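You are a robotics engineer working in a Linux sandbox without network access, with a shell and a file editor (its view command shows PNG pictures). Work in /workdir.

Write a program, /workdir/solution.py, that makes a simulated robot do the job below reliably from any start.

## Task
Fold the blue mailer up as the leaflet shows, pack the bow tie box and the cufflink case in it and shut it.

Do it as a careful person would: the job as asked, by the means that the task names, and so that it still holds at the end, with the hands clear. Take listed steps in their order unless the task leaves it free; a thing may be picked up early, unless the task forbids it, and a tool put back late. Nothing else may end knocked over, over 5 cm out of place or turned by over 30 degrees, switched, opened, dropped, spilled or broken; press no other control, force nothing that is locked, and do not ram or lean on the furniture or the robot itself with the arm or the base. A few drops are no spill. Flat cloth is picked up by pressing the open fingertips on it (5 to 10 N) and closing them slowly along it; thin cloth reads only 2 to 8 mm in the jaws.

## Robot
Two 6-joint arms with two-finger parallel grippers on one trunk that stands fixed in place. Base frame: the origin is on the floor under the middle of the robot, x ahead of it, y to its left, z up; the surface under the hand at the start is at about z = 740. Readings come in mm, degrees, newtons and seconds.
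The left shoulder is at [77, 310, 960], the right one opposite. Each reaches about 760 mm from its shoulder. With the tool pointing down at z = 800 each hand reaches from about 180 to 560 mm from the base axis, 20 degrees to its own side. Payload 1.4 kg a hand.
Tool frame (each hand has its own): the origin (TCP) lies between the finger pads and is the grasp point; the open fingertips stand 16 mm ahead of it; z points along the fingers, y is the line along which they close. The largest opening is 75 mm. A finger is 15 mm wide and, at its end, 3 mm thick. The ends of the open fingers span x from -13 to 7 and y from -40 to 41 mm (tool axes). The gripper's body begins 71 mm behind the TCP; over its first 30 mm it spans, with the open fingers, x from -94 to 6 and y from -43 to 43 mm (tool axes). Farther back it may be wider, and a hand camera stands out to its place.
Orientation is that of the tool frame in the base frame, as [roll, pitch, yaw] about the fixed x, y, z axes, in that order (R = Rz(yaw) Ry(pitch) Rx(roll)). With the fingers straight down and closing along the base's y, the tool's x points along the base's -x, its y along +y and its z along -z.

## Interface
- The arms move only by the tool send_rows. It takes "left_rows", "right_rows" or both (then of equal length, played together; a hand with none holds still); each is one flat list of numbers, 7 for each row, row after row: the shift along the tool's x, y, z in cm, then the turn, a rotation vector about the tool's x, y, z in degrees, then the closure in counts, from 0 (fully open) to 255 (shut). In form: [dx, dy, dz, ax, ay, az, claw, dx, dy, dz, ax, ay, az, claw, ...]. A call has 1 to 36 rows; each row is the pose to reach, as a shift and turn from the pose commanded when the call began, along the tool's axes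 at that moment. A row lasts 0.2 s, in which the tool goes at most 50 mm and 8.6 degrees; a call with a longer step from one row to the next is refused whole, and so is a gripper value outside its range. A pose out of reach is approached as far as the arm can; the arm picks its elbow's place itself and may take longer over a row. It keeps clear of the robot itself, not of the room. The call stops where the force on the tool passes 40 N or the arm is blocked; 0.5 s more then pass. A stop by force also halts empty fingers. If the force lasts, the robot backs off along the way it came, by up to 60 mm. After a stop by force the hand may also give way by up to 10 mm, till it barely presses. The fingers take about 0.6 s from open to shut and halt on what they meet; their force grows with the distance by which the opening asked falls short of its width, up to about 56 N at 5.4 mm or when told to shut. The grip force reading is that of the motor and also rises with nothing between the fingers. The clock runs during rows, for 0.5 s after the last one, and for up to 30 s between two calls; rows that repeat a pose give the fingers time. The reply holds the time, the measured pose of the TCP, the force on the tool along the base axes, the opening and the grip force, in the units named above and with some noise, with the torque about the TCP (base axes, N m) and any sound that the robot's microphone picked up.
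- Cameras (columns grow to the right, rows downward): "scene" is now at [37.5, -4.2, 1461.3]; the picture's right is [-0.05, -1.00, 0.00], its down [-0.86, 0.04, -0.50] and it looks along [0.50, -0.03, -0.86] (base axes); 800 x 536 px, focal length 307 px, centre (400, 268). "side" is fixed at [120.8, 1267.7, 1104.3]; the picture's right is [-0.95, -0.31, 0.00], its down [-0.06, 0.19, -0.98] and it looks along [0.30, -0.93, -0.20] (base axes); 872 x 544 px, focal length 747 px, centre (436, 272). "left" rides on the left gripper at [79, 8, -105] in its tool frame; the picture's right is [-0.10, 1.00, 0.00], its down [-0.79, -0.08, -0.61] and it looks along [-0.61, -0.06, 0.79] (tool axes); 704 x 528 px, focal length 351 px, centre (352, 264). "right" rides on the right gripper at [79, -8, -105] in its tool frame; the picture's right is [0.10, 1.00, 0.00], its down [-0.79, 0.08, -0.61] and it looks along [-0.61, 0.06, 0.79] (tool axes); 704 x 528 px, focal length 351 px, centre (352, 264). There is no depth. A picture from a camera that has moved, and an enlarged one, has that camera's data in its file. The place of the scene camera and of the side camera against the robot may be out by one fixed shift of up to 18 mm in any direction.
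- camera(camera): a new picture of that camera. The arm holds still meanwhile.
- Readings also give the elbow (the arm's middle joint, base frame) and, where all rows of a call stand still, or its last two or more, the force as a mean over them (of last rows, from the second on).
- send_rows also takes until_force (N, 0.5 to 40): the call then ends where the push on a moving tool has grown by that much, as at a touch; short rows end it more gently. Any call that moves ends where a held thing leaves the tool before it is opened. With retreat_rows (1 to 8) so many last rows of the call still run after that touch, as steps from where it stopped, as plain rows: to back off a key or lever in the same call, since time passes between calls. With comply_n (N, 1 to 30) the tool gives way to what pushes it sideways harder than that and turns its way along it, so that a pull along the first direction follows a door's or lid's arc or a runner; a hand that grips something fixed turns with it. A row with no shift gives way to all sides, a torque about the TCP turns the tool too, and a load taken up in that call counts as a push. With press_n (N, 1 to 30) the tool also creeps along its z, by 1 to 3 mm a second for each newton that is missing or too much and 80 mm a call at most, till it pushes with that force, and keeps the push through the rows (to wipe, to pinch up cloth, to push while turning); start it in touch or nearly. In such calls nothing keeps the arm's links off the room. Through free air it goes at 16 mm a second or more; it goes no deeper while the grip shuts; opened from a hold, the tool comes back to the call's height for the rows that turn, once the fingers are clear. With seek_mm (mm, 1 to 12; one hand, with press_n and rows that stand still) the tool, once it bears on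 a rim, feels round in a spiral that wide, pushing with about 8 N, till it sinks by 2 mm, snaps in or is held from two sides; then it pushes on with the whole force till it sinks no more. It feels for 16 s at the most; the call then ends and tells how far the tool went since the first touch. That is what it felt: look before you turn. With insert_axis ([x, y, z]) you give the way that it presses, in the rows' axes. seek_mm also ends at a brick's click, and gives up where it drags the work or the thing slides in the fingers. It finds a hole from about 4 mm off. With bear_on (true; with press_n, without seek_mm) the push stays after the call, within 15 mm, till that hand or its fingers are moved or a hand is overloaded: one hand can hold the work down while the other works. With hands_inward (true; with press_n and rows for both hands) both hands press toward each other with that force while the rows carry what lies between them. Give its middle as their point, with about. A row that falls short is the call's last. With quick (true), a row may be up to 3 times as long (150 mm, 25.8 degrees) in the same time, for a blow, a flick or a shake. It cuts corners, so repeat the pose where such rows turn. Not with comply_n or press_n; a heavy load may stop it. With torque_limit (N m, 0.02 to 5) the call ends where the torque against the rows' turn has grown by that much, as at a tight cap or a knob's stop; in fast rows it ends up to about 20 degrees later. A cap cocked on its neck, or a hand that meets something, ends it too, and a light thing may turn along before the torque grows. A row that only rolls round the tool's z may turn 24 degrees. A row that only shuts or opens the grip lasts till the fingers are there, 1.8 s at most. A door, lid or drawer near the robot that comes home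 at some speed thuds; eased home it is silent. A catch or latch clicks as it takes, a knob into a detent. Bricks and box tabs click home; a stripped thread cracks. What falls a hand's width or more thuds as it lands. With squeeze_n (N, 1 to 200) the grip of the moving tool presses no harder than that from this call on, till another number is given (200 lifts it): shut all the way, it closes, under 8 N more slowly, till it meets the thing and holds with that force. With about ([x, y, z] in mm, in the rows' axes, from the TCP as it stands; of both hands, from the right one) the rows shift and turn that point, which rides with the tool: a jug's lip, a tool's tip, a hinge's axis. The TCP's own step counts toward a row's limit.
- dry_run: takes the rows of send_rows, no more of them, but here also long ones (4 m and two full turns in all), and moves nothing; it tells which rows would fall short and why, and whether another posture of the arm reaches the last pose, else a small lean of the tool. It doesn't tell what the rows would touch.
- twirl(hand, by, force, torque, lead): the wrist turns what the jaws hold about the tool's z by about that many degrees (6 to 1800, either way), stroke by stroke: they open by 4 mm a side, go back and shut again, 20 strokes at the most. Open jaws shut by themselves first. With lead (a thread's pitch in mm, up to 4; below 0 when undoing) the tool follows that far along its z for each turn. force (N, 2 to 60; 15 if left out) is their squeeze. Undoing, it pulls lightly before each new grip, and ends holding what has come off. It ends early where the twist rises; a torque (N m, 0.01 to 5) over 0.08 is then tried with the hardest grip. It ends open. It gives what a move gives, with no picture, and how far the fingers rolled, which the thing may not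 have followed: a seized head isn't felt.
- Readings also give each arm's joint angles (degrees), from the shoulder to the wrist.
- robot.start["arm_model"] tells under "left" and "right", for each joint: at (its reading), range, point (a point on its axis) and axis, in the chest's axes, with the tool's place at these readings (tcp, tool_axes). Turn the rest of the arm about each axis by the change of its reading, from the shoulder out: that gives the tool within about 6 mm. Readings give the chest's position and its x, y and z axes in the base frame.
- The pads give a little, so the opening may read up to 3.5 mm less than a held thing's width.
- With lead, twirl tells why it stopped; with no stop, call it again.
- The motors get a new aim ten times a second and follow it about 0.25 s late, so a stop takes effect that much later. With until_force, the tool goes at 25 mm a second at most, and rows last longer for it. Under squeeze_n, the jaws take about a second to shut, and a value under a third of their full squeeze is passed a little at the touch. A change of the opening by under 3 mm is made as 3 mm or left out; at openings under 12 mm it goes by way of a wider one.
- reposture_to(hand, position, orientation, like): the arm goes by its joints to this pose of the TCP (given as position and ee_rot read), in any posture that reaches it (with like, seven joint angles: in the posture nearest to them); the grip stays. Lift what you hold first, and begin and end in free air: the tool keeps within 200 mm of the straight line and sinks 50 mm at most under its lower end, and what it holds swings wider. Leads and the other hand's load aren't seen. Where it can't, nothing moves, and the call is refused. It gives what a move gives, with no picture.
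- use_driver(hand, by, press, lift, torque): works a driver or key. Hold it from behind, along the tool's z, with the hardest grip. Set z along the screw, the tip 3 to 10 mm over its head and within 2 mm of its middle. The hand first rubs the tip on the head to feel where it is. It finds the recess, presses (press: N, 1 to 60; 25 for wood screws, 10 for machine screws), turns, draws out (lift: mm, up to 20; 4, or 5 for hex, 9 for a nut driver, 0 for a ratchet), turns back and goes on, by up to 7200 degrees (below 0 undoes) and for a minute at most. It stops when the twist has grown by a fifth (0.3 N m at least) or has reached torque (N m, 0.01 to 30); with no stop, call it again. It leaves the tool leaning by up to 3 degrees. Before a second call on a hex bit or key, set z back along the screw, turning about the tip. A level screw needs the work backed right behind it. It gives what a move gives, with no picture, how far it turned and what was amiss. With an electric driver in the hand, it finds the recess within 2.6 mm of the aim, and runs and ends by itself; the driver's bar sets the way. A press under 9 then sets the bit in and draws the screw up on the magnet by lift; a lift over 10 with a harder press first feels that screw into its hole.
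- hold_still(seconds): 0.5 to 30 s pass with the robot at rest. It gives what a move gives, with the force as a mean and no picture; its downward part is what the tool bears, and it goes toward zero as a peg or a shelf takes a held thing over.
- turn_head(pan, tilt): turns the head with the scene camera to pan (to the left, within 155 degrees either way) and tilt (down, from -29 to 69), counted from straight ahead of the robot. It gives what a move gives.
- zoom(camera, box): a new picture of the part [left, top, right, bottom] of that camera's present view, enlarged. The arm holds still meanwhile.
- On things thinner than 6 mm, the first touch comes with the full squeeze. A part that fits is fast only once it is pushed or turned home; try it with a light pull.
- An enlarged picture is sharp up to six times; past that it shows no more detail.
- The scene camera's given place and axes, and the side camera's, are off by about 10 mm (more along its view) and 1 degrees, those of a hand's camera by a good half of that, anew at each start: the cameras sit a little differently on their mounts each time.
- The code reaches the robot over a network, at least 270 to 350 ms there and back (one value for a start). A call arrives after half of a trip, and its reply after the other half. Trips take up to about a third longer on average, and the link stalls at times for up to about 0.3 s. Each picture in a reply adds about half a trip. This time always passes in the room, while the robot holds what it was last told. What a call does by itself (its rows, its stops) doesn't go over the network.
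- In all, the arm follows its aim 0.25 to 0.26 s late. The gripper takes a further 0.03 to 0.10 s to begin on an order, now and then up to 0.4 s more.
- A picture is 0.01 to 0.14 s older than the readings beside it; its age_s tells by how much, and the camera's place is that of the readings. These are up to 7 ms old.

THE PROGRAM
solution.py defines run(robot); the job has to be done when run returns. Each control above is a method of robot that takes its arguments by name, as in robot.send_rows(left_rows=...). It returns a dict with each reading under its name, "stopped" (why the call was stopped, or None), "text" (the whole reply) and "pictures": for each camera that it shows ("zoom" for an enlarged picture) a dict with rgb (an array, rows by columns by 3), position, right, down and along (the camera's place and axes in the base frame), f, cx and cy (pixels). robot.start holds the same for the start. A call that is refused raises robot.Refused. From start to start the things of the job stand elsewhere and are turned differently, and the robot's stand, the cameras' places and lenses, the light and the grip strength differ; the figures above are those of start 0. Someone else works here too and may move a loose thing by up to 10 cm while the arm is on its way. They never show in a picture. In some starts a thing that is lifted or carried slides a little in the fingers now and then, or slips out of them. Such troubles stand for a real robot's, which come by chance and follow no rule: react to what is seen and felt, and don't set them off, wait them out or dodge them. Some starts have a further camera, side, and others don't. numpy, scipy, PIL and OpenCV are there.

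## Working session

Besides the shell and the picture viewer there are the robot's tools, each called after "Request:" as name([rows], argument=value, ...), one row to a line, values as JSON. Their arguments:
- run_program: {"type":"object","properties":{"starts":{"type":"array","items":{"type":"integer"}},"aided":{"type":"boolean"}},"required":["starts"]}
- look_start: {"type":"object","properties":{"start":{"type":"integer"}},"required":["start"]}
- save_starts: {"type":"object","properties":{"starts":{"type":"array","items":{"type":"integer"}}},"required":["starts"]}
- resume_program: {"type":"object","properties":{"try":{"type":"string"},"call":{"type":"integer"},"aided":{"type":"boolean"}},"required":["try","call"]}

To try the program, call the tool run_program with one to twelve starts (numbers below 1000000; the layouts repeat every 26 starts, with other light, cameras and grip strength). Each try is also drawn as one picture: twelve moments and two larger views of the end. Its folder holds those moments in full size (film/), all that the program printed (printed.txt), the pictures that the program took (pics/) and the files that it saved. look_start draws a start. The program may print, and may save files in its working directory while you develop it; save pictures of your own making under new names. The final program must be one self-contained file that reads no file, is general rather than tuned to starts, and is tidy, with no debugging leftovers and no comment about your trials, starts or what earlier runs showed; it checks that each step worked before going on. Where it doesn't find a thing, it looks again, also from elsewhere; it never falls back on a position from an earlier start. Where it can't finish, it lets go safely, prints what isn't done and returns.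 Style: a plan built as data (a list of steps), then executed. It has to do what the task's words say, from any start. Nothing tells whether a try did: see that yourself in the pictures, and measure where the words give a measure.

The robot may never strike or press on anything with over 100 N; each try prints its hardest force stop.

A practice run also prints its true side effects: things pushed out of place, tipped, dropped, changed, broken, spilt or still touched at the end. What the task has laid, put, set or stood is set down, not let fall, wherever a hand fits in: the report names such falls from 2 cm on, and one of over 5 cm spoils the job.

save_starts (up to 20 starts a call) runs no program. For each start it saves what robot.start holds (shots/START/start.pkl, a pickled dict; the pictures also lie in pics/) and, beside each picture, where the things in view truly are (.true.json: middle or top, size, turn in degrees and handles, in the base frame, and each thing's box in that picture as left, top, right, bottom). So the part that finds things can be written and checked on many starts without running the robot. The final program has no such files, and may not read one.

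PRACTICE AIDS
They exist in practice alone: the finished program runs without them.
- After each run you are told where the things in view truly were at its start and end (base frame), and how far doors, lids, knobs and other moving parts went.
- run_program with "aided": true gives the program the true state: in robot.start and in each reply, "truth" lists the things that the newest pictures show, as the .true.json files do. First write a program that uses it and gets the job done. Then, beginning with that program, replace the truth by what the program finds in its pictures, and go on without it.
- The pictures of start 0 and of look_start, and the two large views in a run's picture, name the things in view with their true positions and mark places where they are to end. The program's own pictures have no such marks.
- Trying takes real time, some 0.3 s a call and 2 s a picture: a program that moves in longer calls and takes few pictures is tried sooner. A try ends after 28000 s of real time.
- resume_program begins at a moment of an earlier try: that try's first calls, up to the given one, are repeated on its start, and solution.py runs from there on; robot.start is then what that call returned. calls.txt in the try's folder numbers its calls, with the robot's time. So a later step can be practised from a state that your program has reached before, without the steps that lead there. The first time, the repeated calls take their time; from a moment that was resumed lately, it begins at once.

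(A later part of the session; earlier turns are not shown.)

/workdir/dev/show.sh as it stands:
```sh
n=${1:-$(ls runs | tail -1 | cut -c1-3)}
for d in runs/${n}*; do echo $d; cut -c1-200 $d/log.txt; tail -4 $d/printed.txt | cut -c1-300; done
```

Request:
resume_program(try="040_start4", call=156, aided=true)

```text
start 4: the program ran to its end; ended at 480 s after 60 calls; force stops 0; side effects: none; picture: runs/047_start4/film.png
truly, at the start (base frame, mm): blue mailer middle [447.0, 2.0, 741.0], turned 38.0 degrees; bow tie box middle [533.0, 450.0, 749.0], turned 56.0 degrees; blue mailer inside top [444.0, 5.0, 743.0], turned 38.0 degrees; cufflink case middle [506.0, -296.0, 751.0], turned 116.0 degrees; blue mailer tuck flap middle [282.0, 217.0, 741.0], turned to -0.0 degrees (shut 90.0, open 0.0); blue mailer right lid wing middle [423.0, 216.0, 741.0], turned to 0.0 degrees (shut 90.0, open 0.0); blue mailer left front ear middle [406.0, -144.0, 741.0], turned to -0.0 degrees (shut 90.0, open 0.0); blue mailer left inner wall middle [284.0, -123.0, 741.0], turned to -0.0 degrees (shut 90.0, open 0.0); blue mailer lid middle [335.0, 148.0, 741.0], turned to -0.0 degrees (shut 90.0, open 0.0)
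truly, at the end (base frame, mm): blue mailer middle [429.0, -10.0, 741.0], turned -88.0 degrees; bow tie box middle [533.0, 450.0, 749.0], turned 56.0 degrees; blue mailer inside top [433.0, -10.0, 743.0], turned -88.0 degrees; cufflink case middle [473.0, -305.0, 751.0], turned 156.0 degrees; blue mailer left lid wing middle [488.0, 104.0, 866.0], turned to 0.3 degrees (shut 90.0, open 0.0); blue mailer left wall top middle [426.0, 85.0, 809.0], turned to 86.0 degrees (shut 90.0, open 0.0); blue mailer left front ear middle [393.0, 84.0, 774.0], turned to 89.5 degrees (shut 90.0, open 0.0); blue mailer right wall top middle [432.0, -105.0, 809.0], turned to 85.4 degrees (shut 90.0, open 0.0); blue mailer right front ear middle [398.0, -106.0, 774.0], turned to 89.5 degrees (shut 90.0, open 0.0); blue mailer right lid wing middle [495.0, -120.0, 866.0], turned to 0.1 degrees (shut 90.0, open 0.0); blue mailer left outer wall middle [426.0, 89.0, 775.0], turned to 89.6 degrees (shut 90.0, open 0.0); blue mailer right outer wall middle [432.0, -108.0, 775.0], turned to 89.6 degrees (shut 90.0, open 0.0); blue mailer left inner wall middle [426.0, 81.0, 776.0], turned to 93.4 degrees (shut 90.0, open 0.0); blue mailer right inner wall middle [431.0, -101.0, 776.0], turned to 94.0 degrees (shut 90.0, open 0.0); blue mailer front wall middle [369.0, -12.0, 775.0], turned to 89.2 degrees (shut 90.0, open 0.0); blue mailer tuck flap middle [486.0, -8.0, 952.0], turned to 16.3 degrees (shut 90.0, open 0.0)
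truly, parts that move: blue mailer tuck flap turns from 90 (shut) to 0 (open) degrees: -0 at the start, -0 to 16.3 on the way, 16.3 at the end; blue mailer right lid wing turns from 90 (shut) to 0 (open) degrees: 0 at the start, 0 to 0.1 on the way, 0.1 at the end; blue mailer left front ear turns from 90 (shut) to 0 (open) degrees: -0 at the start, -0 to 89.5 on the way, 89.5 at the end; blue mailer left inner wall turns from 90 (shut) to 0 (open) degrees: -0 at the start, -0 to 93.4 on the way, 93.4 at the end; blue mailer lid turns from 90 (shut) to 0 (open) degrees: -0 at the start, -1 to -0 on the way, -1 at the end; blue mailer left lid wing turns from 90 (shut) to 0 (open) degrees: 0.3 at the start, 0.3 to 0.3 on the way, 0.3 at the end; blue mailer left wall top turns from 90 (shut) to 0 (open) degrees: 86 at the start, 86 to 86 on the way, 86 at the end; blue mailer right wall top turns from 90 (shut) to 0 (open) degrees: 85.4 at the start, 85.4 to 85.4 on the way, 85.4 at the end
```

```bash
cd /workdir && sh dev/show.sh
```

```text
runs/047_start4
156/408s [3] move the bow tie box out of the way
158/409s   see 0.59 [429.2   1.6 -88.2] err [ 0.2 11.6 -0.2] t0  
159/409s   see 0.67 [429.3   2.  -88.3] err [ 0.3 12.  -0.3] t0  
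160/409s   see 0.58 [429.2   1.6 -88.1] err [ 0.2 11.6 -0.1] t0  
160/409s PRINT move the bow tie box out of the way: the mailer cannot be made out
168/421s   see 0.59 [429.2   1.6 -88.2] err [ 0.2 11.6 -0.2] t0  
169/421s   see 0.69 [429.3   1.9 -88.1] err [ 0.3 11.9 -0.1] t0  
170/421s   see 0.58 [429.2   1.6 -88.1] err [ 0.2 11.6 -0.1] t0  
170/421s PRINT move the bow tie box out of the way: the mailer cannot be made out
178/433s   see 0.60 [429.2   1.6 -88.2] err [ 0.2 11.6 -0.2] t0  
179/433s   see 0.68 [429.3   1.9 -88.2] err [ 0.3 11.9 -0.2] t0  
180/433s   see 0.59 [429.2   1.6 -88.1] err [ 0.2 11.6 -0.1] t0  
180/433s PRINT move the bow tie box out of the way: the mailer cannot be made out
188/445s   see 0.59 [429.2   1.6 -88.2] err [ 0.2 11.6 -0.2] t0  
189/445s   see 0.68 [429.3   1.9 -88.2] err [ 0.3 11.9 -0.2] t0  
190/445s   see 0.58 [429.2   1.6 -88.1] err [ 0.2 11.6 -0.1] t0  
190/445s PRINT move the bow tie box out of the way: the mailer cannot be made out
198/457s   see 0.60 [429.2   1.6 -88.2] err [ 0.2 11.6 -0.2] t0  
199/457s   see 0.67 [429.2   1.9 -88.2] err [ 0.2 11.9 -0.2] t0  
200/457s   see 0.58 [429.2   1.6 -88.1] err [ 0.2 11.6 -0.1] t0  
200/457s PRINT move the bow tie box out of the way: the mailer cannot be made out
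208/469s   see 0.59 [429.2   1.6 -88.1] err [ 0.2 11.6 -0.1] t0  
209/469s   see 0.69 [429.3   1.8 -88.1] err [ 0.3 11.8 -0.1] t0  
210/469s   see 0.58 [429.2   1.6 -88.1] err [ 0.2 11.6 -0.1] t0  
210/469s PRINT move the bow tie box out of the way: the mailer cannot be made out
216/480s FAILED 3
```

```bash
cd /workdir && ls -la . src dev && wc -l src/*
```

```text
.:
total 144
drwxr-xr-x 10 agent agent  4096 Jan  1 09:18 .
drwxr-xr-x 22 root  root   4096 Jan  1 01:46 ..
drwxr-xr-x  2 agent agent  4096 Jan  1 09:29 dev
drwxr-xr-x  2 agent agent  4096 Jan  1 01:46 pics
drwxr-xr-x 51 agent agent  4096 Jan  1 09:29 runs
drwxr-xr-x 42 agent agent  4096 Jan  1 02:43 shots
-rw-r--r--  1 agent agent 97454 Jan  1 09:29 solution.py
drwxr-xr-x  2 agent agent  4096 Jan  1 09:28 src
drwxr-xr-x  2 agent agent  4096 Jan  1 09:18 src_046
drwxr-xr-x  3 agent agent  4096 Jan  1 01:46 start0
drwxr-xr-x  2 agent agent  4096 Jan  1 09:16 view

dev:
total 80
drwxr-xr-x  2 agent agent 4096 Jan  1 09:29 .
drwxr-xr-x 10 agent agent 4096 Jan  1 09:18 ..
-rw-r--r--  1 agent agent 7188 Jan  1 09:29 dbg.py
-rw-r--r--  1 agent agent 1199 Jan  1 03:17 e1.py
-rw-r--r--  1 agent agent 1784 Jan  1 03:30 e2.py
-rw-r--r--  1 agent agent 2365 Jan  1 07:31 fake.py
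-rw-r--r--  1 agent agent  993 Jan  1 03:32 hid.py
-rw-r--r--  1 agent agent 1218 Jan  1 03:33 hid2.py
-rw-r--r--  1 agent agent 7598 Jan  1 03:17 lib0.py
-rw-r--r--  1 agent agent  488 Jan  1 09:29 m.py
-rw-r--r--  1 agent agent  511 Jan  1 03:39 mk.py
-rw-r--r--  1 agent agent   33 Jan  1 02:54 mk.sh
-rw-r--r--  1 agent agent  786 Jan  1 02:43 montage.py
-rw-r--r--  1 agent agent 3916 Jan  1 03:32 rect.py
-rw-r--r--  1 agent agent  141 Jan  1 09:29 show.sh
-rw-r--r--  1 agent agent  294 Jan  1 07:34 v.py
-rw-r--r--  1 agent agent 2683 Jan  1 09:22 vt.py
-rw-r--r--  1 agent agent  537 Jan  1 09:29 x.py

src:
total 104
drwxr-xr-x  2 agent agent  4096 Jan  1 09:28 .
drwxr-xr-x 10 agent agent  4096 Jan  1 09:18 ..
-rw-r--r--  1 agent agent  7831 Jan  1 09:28 1_geom.py
-rw-r--r--  1 agent agent 20715 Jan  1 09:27 2_vision.py
-rw-r--r--  1 agent agent 11135 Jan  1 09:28 3_motion.py
-rw-r--r--  1 agent agent 25586 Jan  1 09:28 4_moves.py
-rw-r--r--  1 agent agent 20498 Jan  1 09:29 5_job.py
  221 src/1_geom.py
  457 src/2_vision.py
  241 src/3_motion.py
  452 src/4_moves.py
  406 src/5_job.py
 1777 total
```

```bash
cd /workdir && cat src/1_geom.py && cat src/2_vision.py
```

```text
"""Fold the blue mailer, pack the bow tie box and the cufflink case in it and shut it.

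Lengths are in mm, angles in degrees, forces in newtons. The mailer's own frame has its origin
on the table under the middle of the floor panel, u along the floor and v toward the lid.
"""
import contextlib
import functools
import itertools
import re
from collections import namedtuple

import cv2
import numpy as np
from scipy.ndimage import map_coordinates
from scipy.spatial.transform import Rotation

TABLE = 740.0
CARD = 3.0
LEFT, RIGHT = -1, 1
SIDES = (LEFT, RIGHT)


class Setback(Exception):
    """A step did not have its effect."""


class OutOfReach(Setback):
    """The mailer lies where the arms cannot work on it."""


# ---------------------------------------------------------------- geometry

def vec(*values):
    return np.array(values, float)


X, Y, Z = np.eye(3)


def sin(angle):
    return np.sin(np.radians(angle))


def cos(angle):
    return np.cos(np.radians(angle))


def wrap(angle, period=360):
    return (angle + period / 2) % period - period / 2


def unit(v):
    return v / (np.linalg.norm(v, axis=-1, keepdims=True) + 1e-12)


def turn(rotvec):
    """The matrix of a rotation vector."""
    return cv2.Rodrigues(np.radians(rotvec))[0]


def rotvec(matrix):
    return Rotation.from_matrix(matrix).as_rotvec(degrees=True)


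def tool_axes(along, camera_side):
    """Tool axes with the fingers along one direction and the hand camera toward another."""
    z = unit(vec(*along))
    x = unit(vec(*camera_side) - z * np.dot(camera_side, z))
    return np.column_stack([x, np.cross(z, x), z])


def solve(residuals, x, mean, sigma, scale, rounds=3):
    """Gauss-Newton with a Cauchy loss on the residuals and a normal prior on x."""
    x = np.array(x, float)
    for _ in range(rounds):
        r = residuals(x)
        slopes = np.column_stack([(residuals(x + d) - r) / 0.02 for d in 0.02 * np.eye(len(x))])
        weighted = slopes.T / (scale ** 2 + r ** 2)
        prior = 1 / np.square(sigma)
        x -= np.linalg.solve(weighted @ slopes + np.diag(prior), weighted @ r + prior * (x - mean))
    return x


# ---------------------------------------------------------------- the arm's kinematics

JOINT_MIN = vec(-148, -88, 2, -88, 2, -113)
JOINT_MAX = vec(173, 118, 175, 85, 178, 113)
LINKS = [vec(20, 0, 0), vec(0, 0, 264), vec(-60, 0, 245), vec(0, 0, 74), vec(0, 0, 0),
         vec(44, 0, 182.3)]
TCP_TO_TIP = vec(0, 0, 16)


def shoulder(side):
    return vec(60, -300 * side, 960)


def forward(side, joints):
    """The fingertip's place, the tool's axes, and each joint's place and axis."""
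    place, axes, hinges = shoulder(side), np.eye(3), []
    for axis, angle, link in zip((side * Z, Y, Y, Y, side * X, side * Z),
                                 joints - vec(0, 0, 0, 0, 90, 0), LINKS):
        hinges.append((place, axes @ axis))
        axes = axes @ turn(axis * angle)
        place = place + axes @ link
    return place, axes, hinges


def inverse(side, tip, axes):
    """The joint angles for a fingertip pose, or None if the arm cannot take it."""
    wrist = tip - axes @ LINKS[5] - shoulder(side)
    swing = np.degrees(np.arctan2(wrist[1], wrist[0]))
    local = turn(-swing * Z) @ axes
    lean = -np.degrees(np.arcsin(local[1, 2]))
    pitch = np.degrees(np.arctan2(local[0, 2], local[2, 2])) % 360
    rest = turn(-lean * X) @ turn(-pitch * Y) @ local
    roll = np.degrees(np.arctan2(rest[1, 0], rest[0, 0]))
    out = np.hypot(*wrist[:2]) - LINKS[0][0] - LINKS[3][2] * sin(pitch)
    up = wrist[2] - LINKS[3][2] * cos(pitch)
    upper, fore = LINKS[1][2], np.linalg.norm(LINKS[2])
    bend = (out ** 2 + up ** 2 - upper ** 2 - fore ** 2) / (2 * upper * fore)
    if abs(bend) > 0.985:
        return None
    lift = np.degrees(np.arctan2(out, up)
                      - np.arctan2(fore * np.sqrt(1 - bend ** 2), upper + fore * bend))
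    elbow = np.degrees(np.arccos(bend) + np.arctan2(-LINKS[2][0], LINKS[2][2]))
    joints = vec(side * swing, lift, elbow, pitch - lift - elbow, 90 + side * lean, side * roll)
    return joints if np.all((joints > JOINT_MIN) & (joints < JOINT_MAX)) else None


# ---------------------------------------------------------------- the mailer

Panel = namedtuple('Panel', 'parent hinge outward outline')


def blank_panels():
    """The panels of the flat blank, parents first. Paired ones are named (name, side)."""
    def across(*half):
        return list(half) + [(-u, v) for u, v in reversed(half)]

    def along(*half):
        return list(half) + [(u, -v) for u, v in reversed(half)]

    def panel(parent, hinge, outward, outline):
        outline = np.array(outline, float)
        if cv2.contourArea(outline.astype(np.float32), oriented=True) < 0:
            outline = outline[::-1]
        return Panel(parent, hinge * outward + CARD / 2 * Z, outward, outline)

    panels = {
        'floor': panel(None, 0, Y, across((98.2, -59), (98.2, 59))),
        'front': panel('floor', 59, -Y, across((95, -126), (95, -59))),
        'back': panel('floor', 59, Y, across((95, 59), (95, 126))),
        'lid': panel('back', 126, Y, across((87, 126), (87, 240.6))),
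        'tuck': panel('lid', 240.6, Y, across((82, 240.6), (82, 281), (76, 296), (62, 301.5))),
    }
    ear = [(95, 61.5), (144, 61.5), (149, 67), (149, 108), (124.5, 122), (95, 124)]
    wing = [(87, 129), (104, 133.5), (117, 142), (127, 153), (144, 178), (144, 213.5), (87, 234)]
    for s in SIDES:
        for name, parent, hinge, outline in (
                ('front ear', 'front', 95, [(u, -v) for u, v in ear]),
                ('back ear', 'back', 95, ear),
                ('wing', 'lid', 87, wing),
                ('outer', 'floor', 98.2, along((98.2, 60.5), (165.3, 60.5))),
                ('top', ('outer', s), 165.3, along((165.3, 56), (172, 56))),
                ('inner', ('top', s), 172, along((172, 56), (236, 53)))):
            panels[name, s] = panel(parent, hinge, s * X, [(s * u, v) for u, v in outline])
    return panels


PANELS = blank_panels()
SWING = {name: (-3, 104) for name in PANELS} | {'lid': (-5, 94), 'tuck': (-3, 125)} \
    | {(wall + ' ear', side): (-35, 104) for wall in ('front', 'back') for side in SIDES}
PLACE = ('x', 'y', 'yaw')


class Body:
    """Something that stands on the table; its state holds x, y, yaw and any crease angles."""

    def __init__(self, state):
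        self.state = dict(state)

    def __getitem__(self, key):
        return self.state.get(key, 0.0)

    def but(self, changes):
        return type(self)({**self.state, **dict(changes)})

    @property
    def origin(self):
        return vec(self['x'], self['y'], TABLE)

    @property
    def axes(self):
        return turn(self['yaw'] * Z)

    def world(self, point):
        return self.origin + np.asarray(point, float) @ self.axes.T

    def local(self, point):
        return (point - self.origin) @ self.axes


class Mailer(Body):
    def frames(self):
        """For each panel, the turn and shift that take the flat blank to its place."""
        frames = {'floor': (self.axes, self.origin)}
        for name, panel in PANELS.items():
            if panel.parent:
                axes, origin = frames[panel.parent]
                fold = turn(self[name] * vec(panel.outward[1], -panel.outward[0], 0))
                frames[name] = axes @ fold, origin + axes @ (panel.hinge - fold @ panel.hinge)
        return frames

    def corners(self):
        """Each panel's corners in the base frame."""
        return [origin + PANELS[name].outline @ axes[:, :2].T + CARD / 2 * axes[:, 2]
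                for name, (axes, origin) in self.frames().items()]

    def floor_under(self, point):
        """The height of what a thing at this point rests on."""
        return CARD if np.all(np.abs(self.local(point)[:2]) < (95, 59)) else 0.0


# ---------------------------------------------------------------- pictures

Camera = namedtuple('Camera', 'place axes')
Edges = namedtuple('Edges', 'points tangents outward')


def camera_of(picture):
    axes = np.column_stack([picture[key] for key in ('right', 'down', 'along')])
    return Camera(np.array(picture['position'], float), Rotation.from_matrix(axes).as_matrix())


def nudged(camera, change, pivot=None):
    """The camera shifted by change[:3] and turned by change[3:] about the pivot."""
    pivot = camera.place if pivot is None else pivot
    spin = turn(change[3:])
    return Camera(pivot + spin @ (camera.place - pivot) + change[:3], spin @ camera.axes)


class View:
    """A picture with the camera that took it, and its colour maps."""

    def __init__(self, picture, camera=None):
        self.rgb = np.asarray(picture['rgb'])
        self.camera = camera or camera_of(picture)
        self.focal = picture['f']
        self.centre = vec(picture['cx'], picture['cy']) - 0.5
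        self.size = np.array(self.rgb.shape[1::-1])
        red, green, blue = cv2.split(cv2.GaussianBlur(self.rgb.astype(np.float32), (0, 0), 0.8))
        total = red + green + blue + 30
        self.blue, self.red = (blue - red) / total, (red - green) / total
        self.light = np.log(total)

    def project(self, points, camera=None):
        camera = camera or self.camera
        local = (points - camera.place) @ camera.axes
        return self.centre + self.focal * local[..., :2] / np.maximum(local[..., 2:], 1)

    def scale(self, point):
        """Pixels for each mm at a point."""
        return self.focal / np.linalg.norm(point - self.camera.place)

    def shows(self, pixels):
        return np.all((pixels > 3) & (pixels < self.size - 4), axis=-1)

    @staticmethod
    def sample(image, pixels, mode='nearest'):
        return map_coordinates(image, [pixels[..., 1], pixels[..., 0]], order=1, mode=mode)

    def from_above(self, image, xs, ys, height):
        """One of the maps, resampled on a level grid: rows along x, columns along y."""
        x, y = np.meshgrid(xs, ys, indexing='ij')
        grid = np.stack([x, y, np.full_like(x, TABLE + height)], -1)
        return self.sample(image, self.project(grid), 'constant').astype(np.float32)

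    def normals(self, edges, camera=None):
        """Where edge points fall in the picture, and their outward normals there."""
        pixels = self.project(edges.points, camera)
        tangents = unit(self.project(edges.points + edges.tangents, camera) - pixels)
        normals = tangents[:, ::-1] * vec(1, -1)
        outward = self.project(edges.points + edges.outward, camera) - pixels
        return pixels, normals * np.where(np.sum(normals * outward, 1) < 0, -1, 1)[:, None]

    def match(self, edges, reach, contrast, camera=None):
        """Searches across each edge point for the picture's edge.

        Returns the pixels found, the normals, and which points have found one.
        """
        pixels, normals = self.normals(edges, camera)
        steps = np.arange(-reach - 1, reach + 1.1, 0.5)
        line = pixels[:, None] + steps[:, None] * normals[:, None]

        def drop(image):
            values = self.sample(image, line)
            return values[:, :-4] - values[:, 4:]

        strength, steps = contrast(self, drop), steps[2:-2]
        best = np.argmax(strength * np.exp(-0.7 * (steps / reach) ** 2), 1)
        best = np.clip(best, 1, len(steps) - 2)
        before, peak, after = (strength[np.arange(len(best)), best + k] for k in (-1, 0, 1))
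        fine = 0.25 * (before - after) / np.minimum(before - 2 * peak + after, -1e-6)
        found = pixels + (steps[best] + np.clip(fine, -0.5, 0.5))[:, None] * normals
        return found, normals, (peak > 1) & self.shows(pixels)


def blue_ends(view, drop):
    """Edge contrast (1 is just enough) where blue card gives way to something else."""
    return drop(view.blue) / 0.05


def outline_points(outline, spacing):
    """Points round a counter-clockwise outline, with their tangents and outward normals."""
    rows = []
    for a, b in zip(outline, np.roll(outline, -1, 0)):
        count, (du, dv) = int(np.linalg.norm(b - a) / spacing), unit(b - a)
        rows += [(*(a + (b - a) * (k + 0.5) / count), 0, du, dv, 0, dv, -du, 0)
                 for k in range(count)]
    return Edges(*np.split(np.array(rows), 3, axis=1))


def within(outline, points, margin=0.0):
    """Which points lie in a convex, counter-clockwise outline."""
    inward = unit(np.roll(outline, -1, 0) - outline)[:, ::-1] * vec(-1, 1)
    return np.all(points[:, :2] @ inward.T - np.sum(outline * inward, 1) > -margin, axis=1)


def blank_outline():
    """The rim of the flat blank's upper face."""
    parts = [outline_points(panel.outline, 4) for panel in PANELS.values()]
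    points, tangents, outward = (np.vstack(column) for column in zip(*parts))
    free = np.linalg.norm(points - vec(0, -126, 0), axis=1) > 14
    for panel in PANELS.values():
        free &= ~within(panel.outline, points + 6 * outward, 1)
    return Edges(points[free] + CARD * Z, tangents[free], outward[free])


BLANK = blank_outline()


def placed(edges, body):
    return Edges(body.world(edges.points), edges.tangents @ body.axes.T,
                 edges.outward @ body.axes.T)


def find_table_edge(view):
    """The x of the table's wooden near edge; a hidden edge lies under the robot."""
    xs, ys = np.arange(190., 400, 2), np.arange(-450., 450, 5)
    wood = (view.from_above(view.blue, xs, ys, 0) < -0.09) & \
           (view.from_above(view.red, xs, ys, 0) > 0.04)
    rows = xs[wood.mean(1) > 0.3]
    return rows.max() if len(rows) else 150.0


def silhouette(view, mailer, cell, half):
    """The patch of table that the mailer hides from a view, on a grid round its origin."""
    shape, eye = np.zeros((2 * half + 1, 2 * half + 1), np.float32), view.camera.place
    for rays in (corners - eye for corners in mailer.corners()):
        ground = eye + rays * (TABLE + CARD - eye[2]) / rays[:, 2:] - mailer.origin
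        cv2.fillConvexPoly(shape, np.round(ground[:, 1::-1] / cell + half).astype(np.int32), 1)
    return shape


def search_mailer(view, mailer, spins):
    """The mailer's rough place, by matching its shape all over the table at several turns."""
    cell, half = 4.0, 90
    xs, ys = np.arange(-150, 1150, cell), np.arange(-760, 760, cell)
    blue = (view.from_above(view.blue, xs, ys, CARD) > 0.1).astype(np.float32)
    fits = []
    for spin in spins:
        turned = mailer.but({'yaw': wrap(mailer['yaw'] + spin)})
        shape = silhouette(view, turned, cell, half)
        rim = cv2.dilate(shape, np.ones((9, 9))) - shape
        score = cv2.matchTemplate(blue, (shape - rim) / shape.sum(), cv2.TM_CCORR)
        _, top, _, (column, row) = cv2.minMaxLoc(score)
        fits.append((top, turned.but({'x': xs[row + half], 'y': ys[column + half]})))
    top, found = max(fits, key=lambda fit: fit[0])
    if top < 0.55:
        raise Setback('the mailer is not in view')
    return found


def fit_rigid(view, body, edges, contrast, reaches):
    """A rigid thing's exact place, and the share of its edges that the picture bears out."""
    x = start = vec(*(body[key] for key in PLACE))
    for reach in reaches:
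        found, normals, ok = view.match(placed(edges, body), reach, contrast)

        def residuals(values):
            points = body.but(zip(PLACE, values)).world(edges.points[ok])
            return np.sum((view.project(points) - found[ok]) * normals[ok], 1)

        x = solve(residuals, x, start, vec(30, 30, 15), max(reach / 4, 0.8))
        body = body.but(zip(PLACE, x))
    return body, np.sum(np.abs(residuals(x)) < reaches[-1] / 2) / len(ok)


def panel_rims():
    """Each panel's rim in the flat blank, without the thumb notch, and which points are cut."""
    rims = {}
    for name, panel in PANELS.items():
        rim = outline_points(panel.outline, 5)
        kept = np.linalg.norm(rim.points - vec(0, -126, 0), axis=1) > 14
        cut = ~np.any([within(other.outline, rim.points + 0.5 * rim.outward, 0.1)
                       for other in PANELS.values()], 0)
        rims[name] = Edges(*(column[kept] for column in rim)), cut[kept]
    return rims


RIMS = panel_rims()
CUT = np.concatenate([cut for _, cut in RIMS.values()])
OWNER = np.concatenate([np.full(len(cut), k) for k, (_, cut) in enumerate(RIMS.values())])


def mailer_rim(mailer, eye):
    """The rims of those faces of all panels that are turned toward the eye."""
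    parts = []
    for name, (axes, origin) in mailer.frames().items():
        points, tangents, outward = RIMS[name][0]
        face = CARD * Z * ((eye - origin) @ axes[:, 2] > CARD / 2)
        parts.append((origin + (points + face) @ axes.T, tangents @ axes.T, outward @ axes.T))
    return Edges(*(np.vstack(column) for column in zip(*parts)))


def card_on_rays(mailer, eye, points, owner=-1):
    """Whether card other than its own lies before each point, and whether any lies behind it."""
    before, behind = np.zeros((2, len(points)), bool)
    for k, (name, (axes, origin)) in enumerate(mailer.frames().items()):
        start, rays = (eye - origin) @ axes, (points - eye) @ axes
        share = (CARD / 2 - start[2]) / np.where(np.abs(rays[:, 2]) < 1e-6, 1e-6, rays[:, 2])
        hit = within(PANELS[name].outline, start + share[:, None] * rays, 1) & (owner != k)
        before |= hit & (share < 0.997)
        behind |= hit & (share >= 0.997)
    return before, behind


def hangs_on(name, creases):
    return name is not None and (name in creases or hangs_on(PANELS[name].parent, creases))


def match_rim(view, mailer, reach, unsure=()):
    """Which rim points should show in the view, and what `View.match` finds for them.

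    Panels that hang on unsure creases are left out, and so are points that fall on each other.
    """
    eye = view.camera.place
    rim = mailer_rim(mailer, eye)
    pixels = view.project(rim.points)
    before, behind = card_on_rays(mailer, eye, rim.points + 3 * rim.outward, OWNER)
    sure = np.array([not hangs_on(name, unsure) for name in PANELS])[OWNER]
    used = np.flatnonzero(sure & ~before & (CUT | ~behind) & view.shows(pixels))
    cells = np.round(pixels[used] / (6 * view.scale(mailer.origin))) @ vec(1, 1000)
    used = used[np.unique(cells, return_index=True)[1]]
    on_blue = behind & (np.sum(rim.outward * unit(eye - rim.points), 1) < 0.3)

    def contrast(view, drop):
        shading = on_blue[used, None] * np.abs(drop(view.light)) / 0.08
        return np.maximum(blue_ends(view, drop), shading)

    return used, *view.match(Edges(*(column[used] for column in rim)), reach, contrast)


def stray_card(view, mailer, margin):
    """The area of blue, in square mm, that shows outside the mailer's outline and a margin."""
    blue, scale = view.blue[::3, ::3] > 0.15, view.scale(mailer.origin) / 3
    covered = np.zeros(blue.shape, np.uint8)
    for corners in mailer.corners():
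        cv2.fillConvexPoly(covered, np.round(view.project(corners) / 3).astype(np.int32), 1)
    covered = cv2.dilate(covered, np.ones((1 + 2 * round(margin * scale),) * 2))
    return np.sum(blue & (covered == 0)) / scale ** 2


def rim_score(view, mailer, reach):
    """How well the view bears the rim out: a sum to choose by, and a share to judge by."""
    used, found, _, ok = match_rim(view, mailer, reach)
    expected = view.project(mailer_rim(mailer, view.camera.place).points[used])
    merit = ok * np.exp(-0.5 * np.sum((found - expected) ** 2, 1) / reach ** 2)
    return np.sum(merit - 0.5) - stray_card(view, mailer, 3) / 60, np.sum(ok) / max(len(ok), 60)


def fit_mailer(view, mailer, keys, reaches, unsure=()):
    """Refines the given parts of the mailer's state."""
    eye = view.camera.place
    x = start = vec(*(mailer[key] for key in keys))
    sigma = vec(*(30 if key in ('x', 'y') else 15 if key == 'yaw' else 1.5 for key in keys))
    for reach in reaches:
        used, found, normals, ok = match_rim(view, mailer, reach, unsure)

        def residuals(values):
            points = mailer_rim(mailer.but(zip(keys, values)), eye).points[used]
            return np.sum((view.project(points) - found) * normals, 1)[ok]

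        x = solve(residuals, x, start, sigma, max(reach / 4, 0.8), 2)
        mailer = mailer.but(zip(keys, x))
    return mailer


def scan_creases(view, mailer, group):
    """The best angles for a group of creases: first over their whole swing, then near by."""
    def ranked(seeds, spacing, count, reach):
        tries = []
        for seed in seeds:
            grids = [np.unique(np.clip(seed[key] + spacing * np.arange(-count, count + 1),
                                       *SWING[key])) for key in group]
            tries += [seed.but(zip(group, angles)) for angles in itertools.product(*grids)]
        return sorted(tries, key=lambda guess: surprise(guess) - rim_score(view, guess, reach)[0])

    def surprise(guess):
        return sum(min(abs(guess[key] - mailer[key]), 20) for key in group) / 6

    step = 1 + 2 * len(group)
    return ranked([mailer] + ranked([mailer], step, 45, 2 + step)[:3], step / 3, 3, 3)[0]


def read_mailer(view, guesses, groups):
    """The mailer's state with some creases read anew, and the share of its rim that shows."""
    creases = sum(groups, ())

    def settle(mailer):
        mailer = fit_mailer(view, mailer, PLACE, (30, 20, 12, 8, 5), creases)
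        for group in groups:
            mailer = scan_creases(view, mailer, group)
        mailer = fit_mailer(view, mailer, PLACE + creases, (6, 4, 3))
        return *rim_score(view, mailer, 2), mailer

    fits = [settle(guess) for guess in guesses]
    if max(fits, key=lambda fit: fit[0])[1] < 0.8:
        fits += [settle(search_mailer(view, guess, range(-60, 61, 4))) for guess in guesses]
    _, share, mailer = max(fits, key=lambda fit: fit[0])
    return mailer, share


def red_ends(view, drop):
    return drop(view.red) / 0.05


def cream_ends(view, drop):
    return drop(view.light) / 0.08 - drop(view.blue) / 0.04


Item = namedtuple('Item', 'name size contrast red_area side berth lengthwise')
BOW_TIE = Item('bow tie box', (110, 50, 19), cream_ends, (120, 1500), LEFT, -25, False)
CUFFLINKS = Item('cufflink case', (65, 44.5, 21.5), red_ends, (1300, 7000), RIGHT, 57, True)
ITEMS = (BOW_TIE, CUFFLINKS)


def footprint(item):
    return np.array([[1, -1], [1, 1], [-1, 1], [-1, -1]]) * item.size[:2] / 2


def red_patches(view, item, near_edge):
    """The middles of the red patches on the table that could belong to the item."""
    cell = 2.0
    xs, ys = np.arange(near_edge - 10, near_edge + 540, cell), np.arange(-680, 680, cell)
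    red, blue = (view.from_above(image, xs, ys, item.size[2]) for image in (view.red, view.blue))
    mask = ((red > 0.09) & (red > -0.65 * blue)).astype(np.uint8)
    mask = cv2.morphologyEx(mask, cv2.MORPH_CLOSE, np.ones((5, 5)))
    _, _, stats, middles = cv2.connectedComponentsWithStats(mask)
    return [vec(xs[0] + cell * row, ys[0] + cell * column, TABLE + item.size[2])
            for area, (column, row) in zip(stats[1:, cv2.CC_STAT_AREA] * cell ** 2, middles[1:])
            if item.red_area[0] < area < item.red_area[1]]


def fit_item(view, item, near, mailer):
    """The item's place near a point, and how well the picture bears it out."""
    points, tangents, outward = outline_points(footprint(item), 3)
    straight = np.linalg.norm(points[:, None, :2] - footprint(item), axis=2).min(1) > 6
    eye, reaches, fits = view.camera.place, view.scale(near) * vec(14, 8, 4, 3), []
    for yaw in range(0, 180, 15):
        body = Body({'x': near[0], 'y': near[1], 'yaw': yaw})
        facing = outward @ body.local(eye) > 0
        heights = np.where(facing & (item is CUFFLINKS), 3, item.size[2] - 1)
        rim = points + (heights[:, None] + mailer.floor_under(near)) * Z
        shown = straight & ~card_on_rays(mailer, eye, body.world(rim + 3 * outward))[0]
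        if shown.mean() > 0.3:
            edges = Edges(rim[shown], tangents[shown], outward[shown])
            fits.append(fit_rigid(view, body, edges, item.contrast, reaches))
    return max(fits, key=lambda fit: fit[1], default=(None, 0))


Sighting = namedtuple('Sighting', 'view camera points found normals')


def sight_blank(view, mailer, camera, pivot, reaches):
    """Pairs the blank's rim with its pixels in a view whose camera is only roughly known."""
    edges, change = placed(BLANK, mailer), np.zeros(6)
    for reach in reaches:
        found, normals, ok = view.match(edges, reach, blue_ends, nudged(camera, change, pivot))

        def residuals(values):
            pixels = view.project(edges.points, nudged(camera, values, pivot))
            return np.sum((pixels - found) * normals, 1)[ok]

        change = solve(residuals, change, 0, vec(15, 15, 15, 4, 4, 4), max(reach / 4, 0.7), 4)
    ok[ok] = np.abs(residuals(change)) < 1.2
    return Sighting(view, nudged(camera, change, pivot), BLANK.points[ok], found[ok], normals[ok])


def find_fingertips(views, expected):
    """The pixels of the open fingers' apexes, dark against the brightest background seen."""
    backdrop = np.max([view.rgb[..., 2] for view in views], 0).astype(np.float32)
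    backdrop = cv2.GaussianBlur(backdrop, (0, 0), 0.8)
    apexes = []
    for column, row in np.round(expected).astype(int):
        left, top = column - 45, row - 40
        patch = cv2.resize(backdrop[top:top + 90, left:left + 90], None, fx=4, fy=4)
        level = (np.percentile(patch[240:], 10) + np.percentile(patch[:60], 10)) / 2
        _, labels, stats, _ = cv2.connectedComponentsWithStats((patch < level).astype(np.uint8))
        rows, columns = np.nonzero(labels == 1 + np.argmax(stats[1:, cv2.CC_STAT_AREA]))
        apex = vec(columns[rows < rows.min() + 10].mean(), rows.min())
        apexes.append((apex + 0.5) / 4 - 0.5 + (left, top))
    return np.array(apexes)


# ---------------------------------------------------------------- calibration

FINGER_APEXES = np.array([[5, -38.5, 0], [5, 38.5, 0]])


class Kinematics:
    """One arm with its errors: joint zeros, the base's place and the hand camera's mount."""

    SPREAD = vec(1.5, 0.7, 0.7, 3, 2, 4, 15, 15, 4, 0.4, 0.4, 0.4, 6, 5, 6, 0.6, 0.6, 0.6)

    def __init__(self, side, errors=np.zeros(18)):
        self.side = side
        self.zeros, self.shift, self.tilt = errors[:6], errors[6:9], turn(errors[9:12])
        self.mount_error = errors[12:]

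    def pose(self, joints):
        tip, axes, _ = forward(self.side, joints + self.zeros)
        base = shoulder(self.side)
        return base + self.shift + self.tilt @ (tip - base), self.tilt @ axes

    def joints(self, tip, axes):
        base = shoulder(self.side)
        joints = inverse(self.side, base + (tip - base - self.shift) @ self.tilt,
                         self.tilt.T @ axes)
        return None if joints is None else joints - self.zeros

    def camera(self, joints, mount):
        tip, axes = self.pose(joints)
        mount = nudged(mount, self.mount_error)
        return Camera(tip + axes @ mount.place, axes @ mount.axes)


Snapshot = namedtuple('Snapshot', 'view joints mount')


def calibrate_arm(side, snapshots, mailer):
    """An arm's errors from its hand camera's pictures of the flat blank and the open fingers."""
    first = snapshots[0]
    apexes = find_fingertips([shot.view for shot in snapshots],
                             first.view.project(FINGER_APEXES, first.mount))
    errors = np.zeros(18)
    for reaches in ((40, 30, 20, 14, 8, 5, 4), (30, 15, 8, 4), (8, 4, 3)):
        arm = Kinematics(side, errors)
        sightings = [sight_blank(shot.view, mailer, arm.camera(shot.joints, shot.mount),
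                                 arm.pose(shot.joints)[0], reaches) for shot in snapshots]

        def misses(values):
            arm = Kinematics(side, values)
            return [np.sum((seen.view.project(mailer.world(seen.points),
                                              arm.camera(shot.joints, shot.mount))
                            - seen.found) * seen.normals, 1)
                    for shot, seen in zip(snapshots, sightings)]

        def residuals(values):
            fingers = first.view.project(FINGER_APEXES, nudged(first.mount, values[12:])) - apexes
            return np.concatenate(misses(values) + [fingers.ravel()] * 150)

        for scale in (40, 15, 6):
            errors = solve(residuals, errors, 0, Kinematics.SPREAD, scale)
    good = sum(len(miss) > 50 and np.median(np.abs(miss)) < 2.5 for miss in misses(errors))
    if good < 4:
        raise Setback('the hand camera pictures do not agree with each other')
    return Kinematics(side, errors)
```

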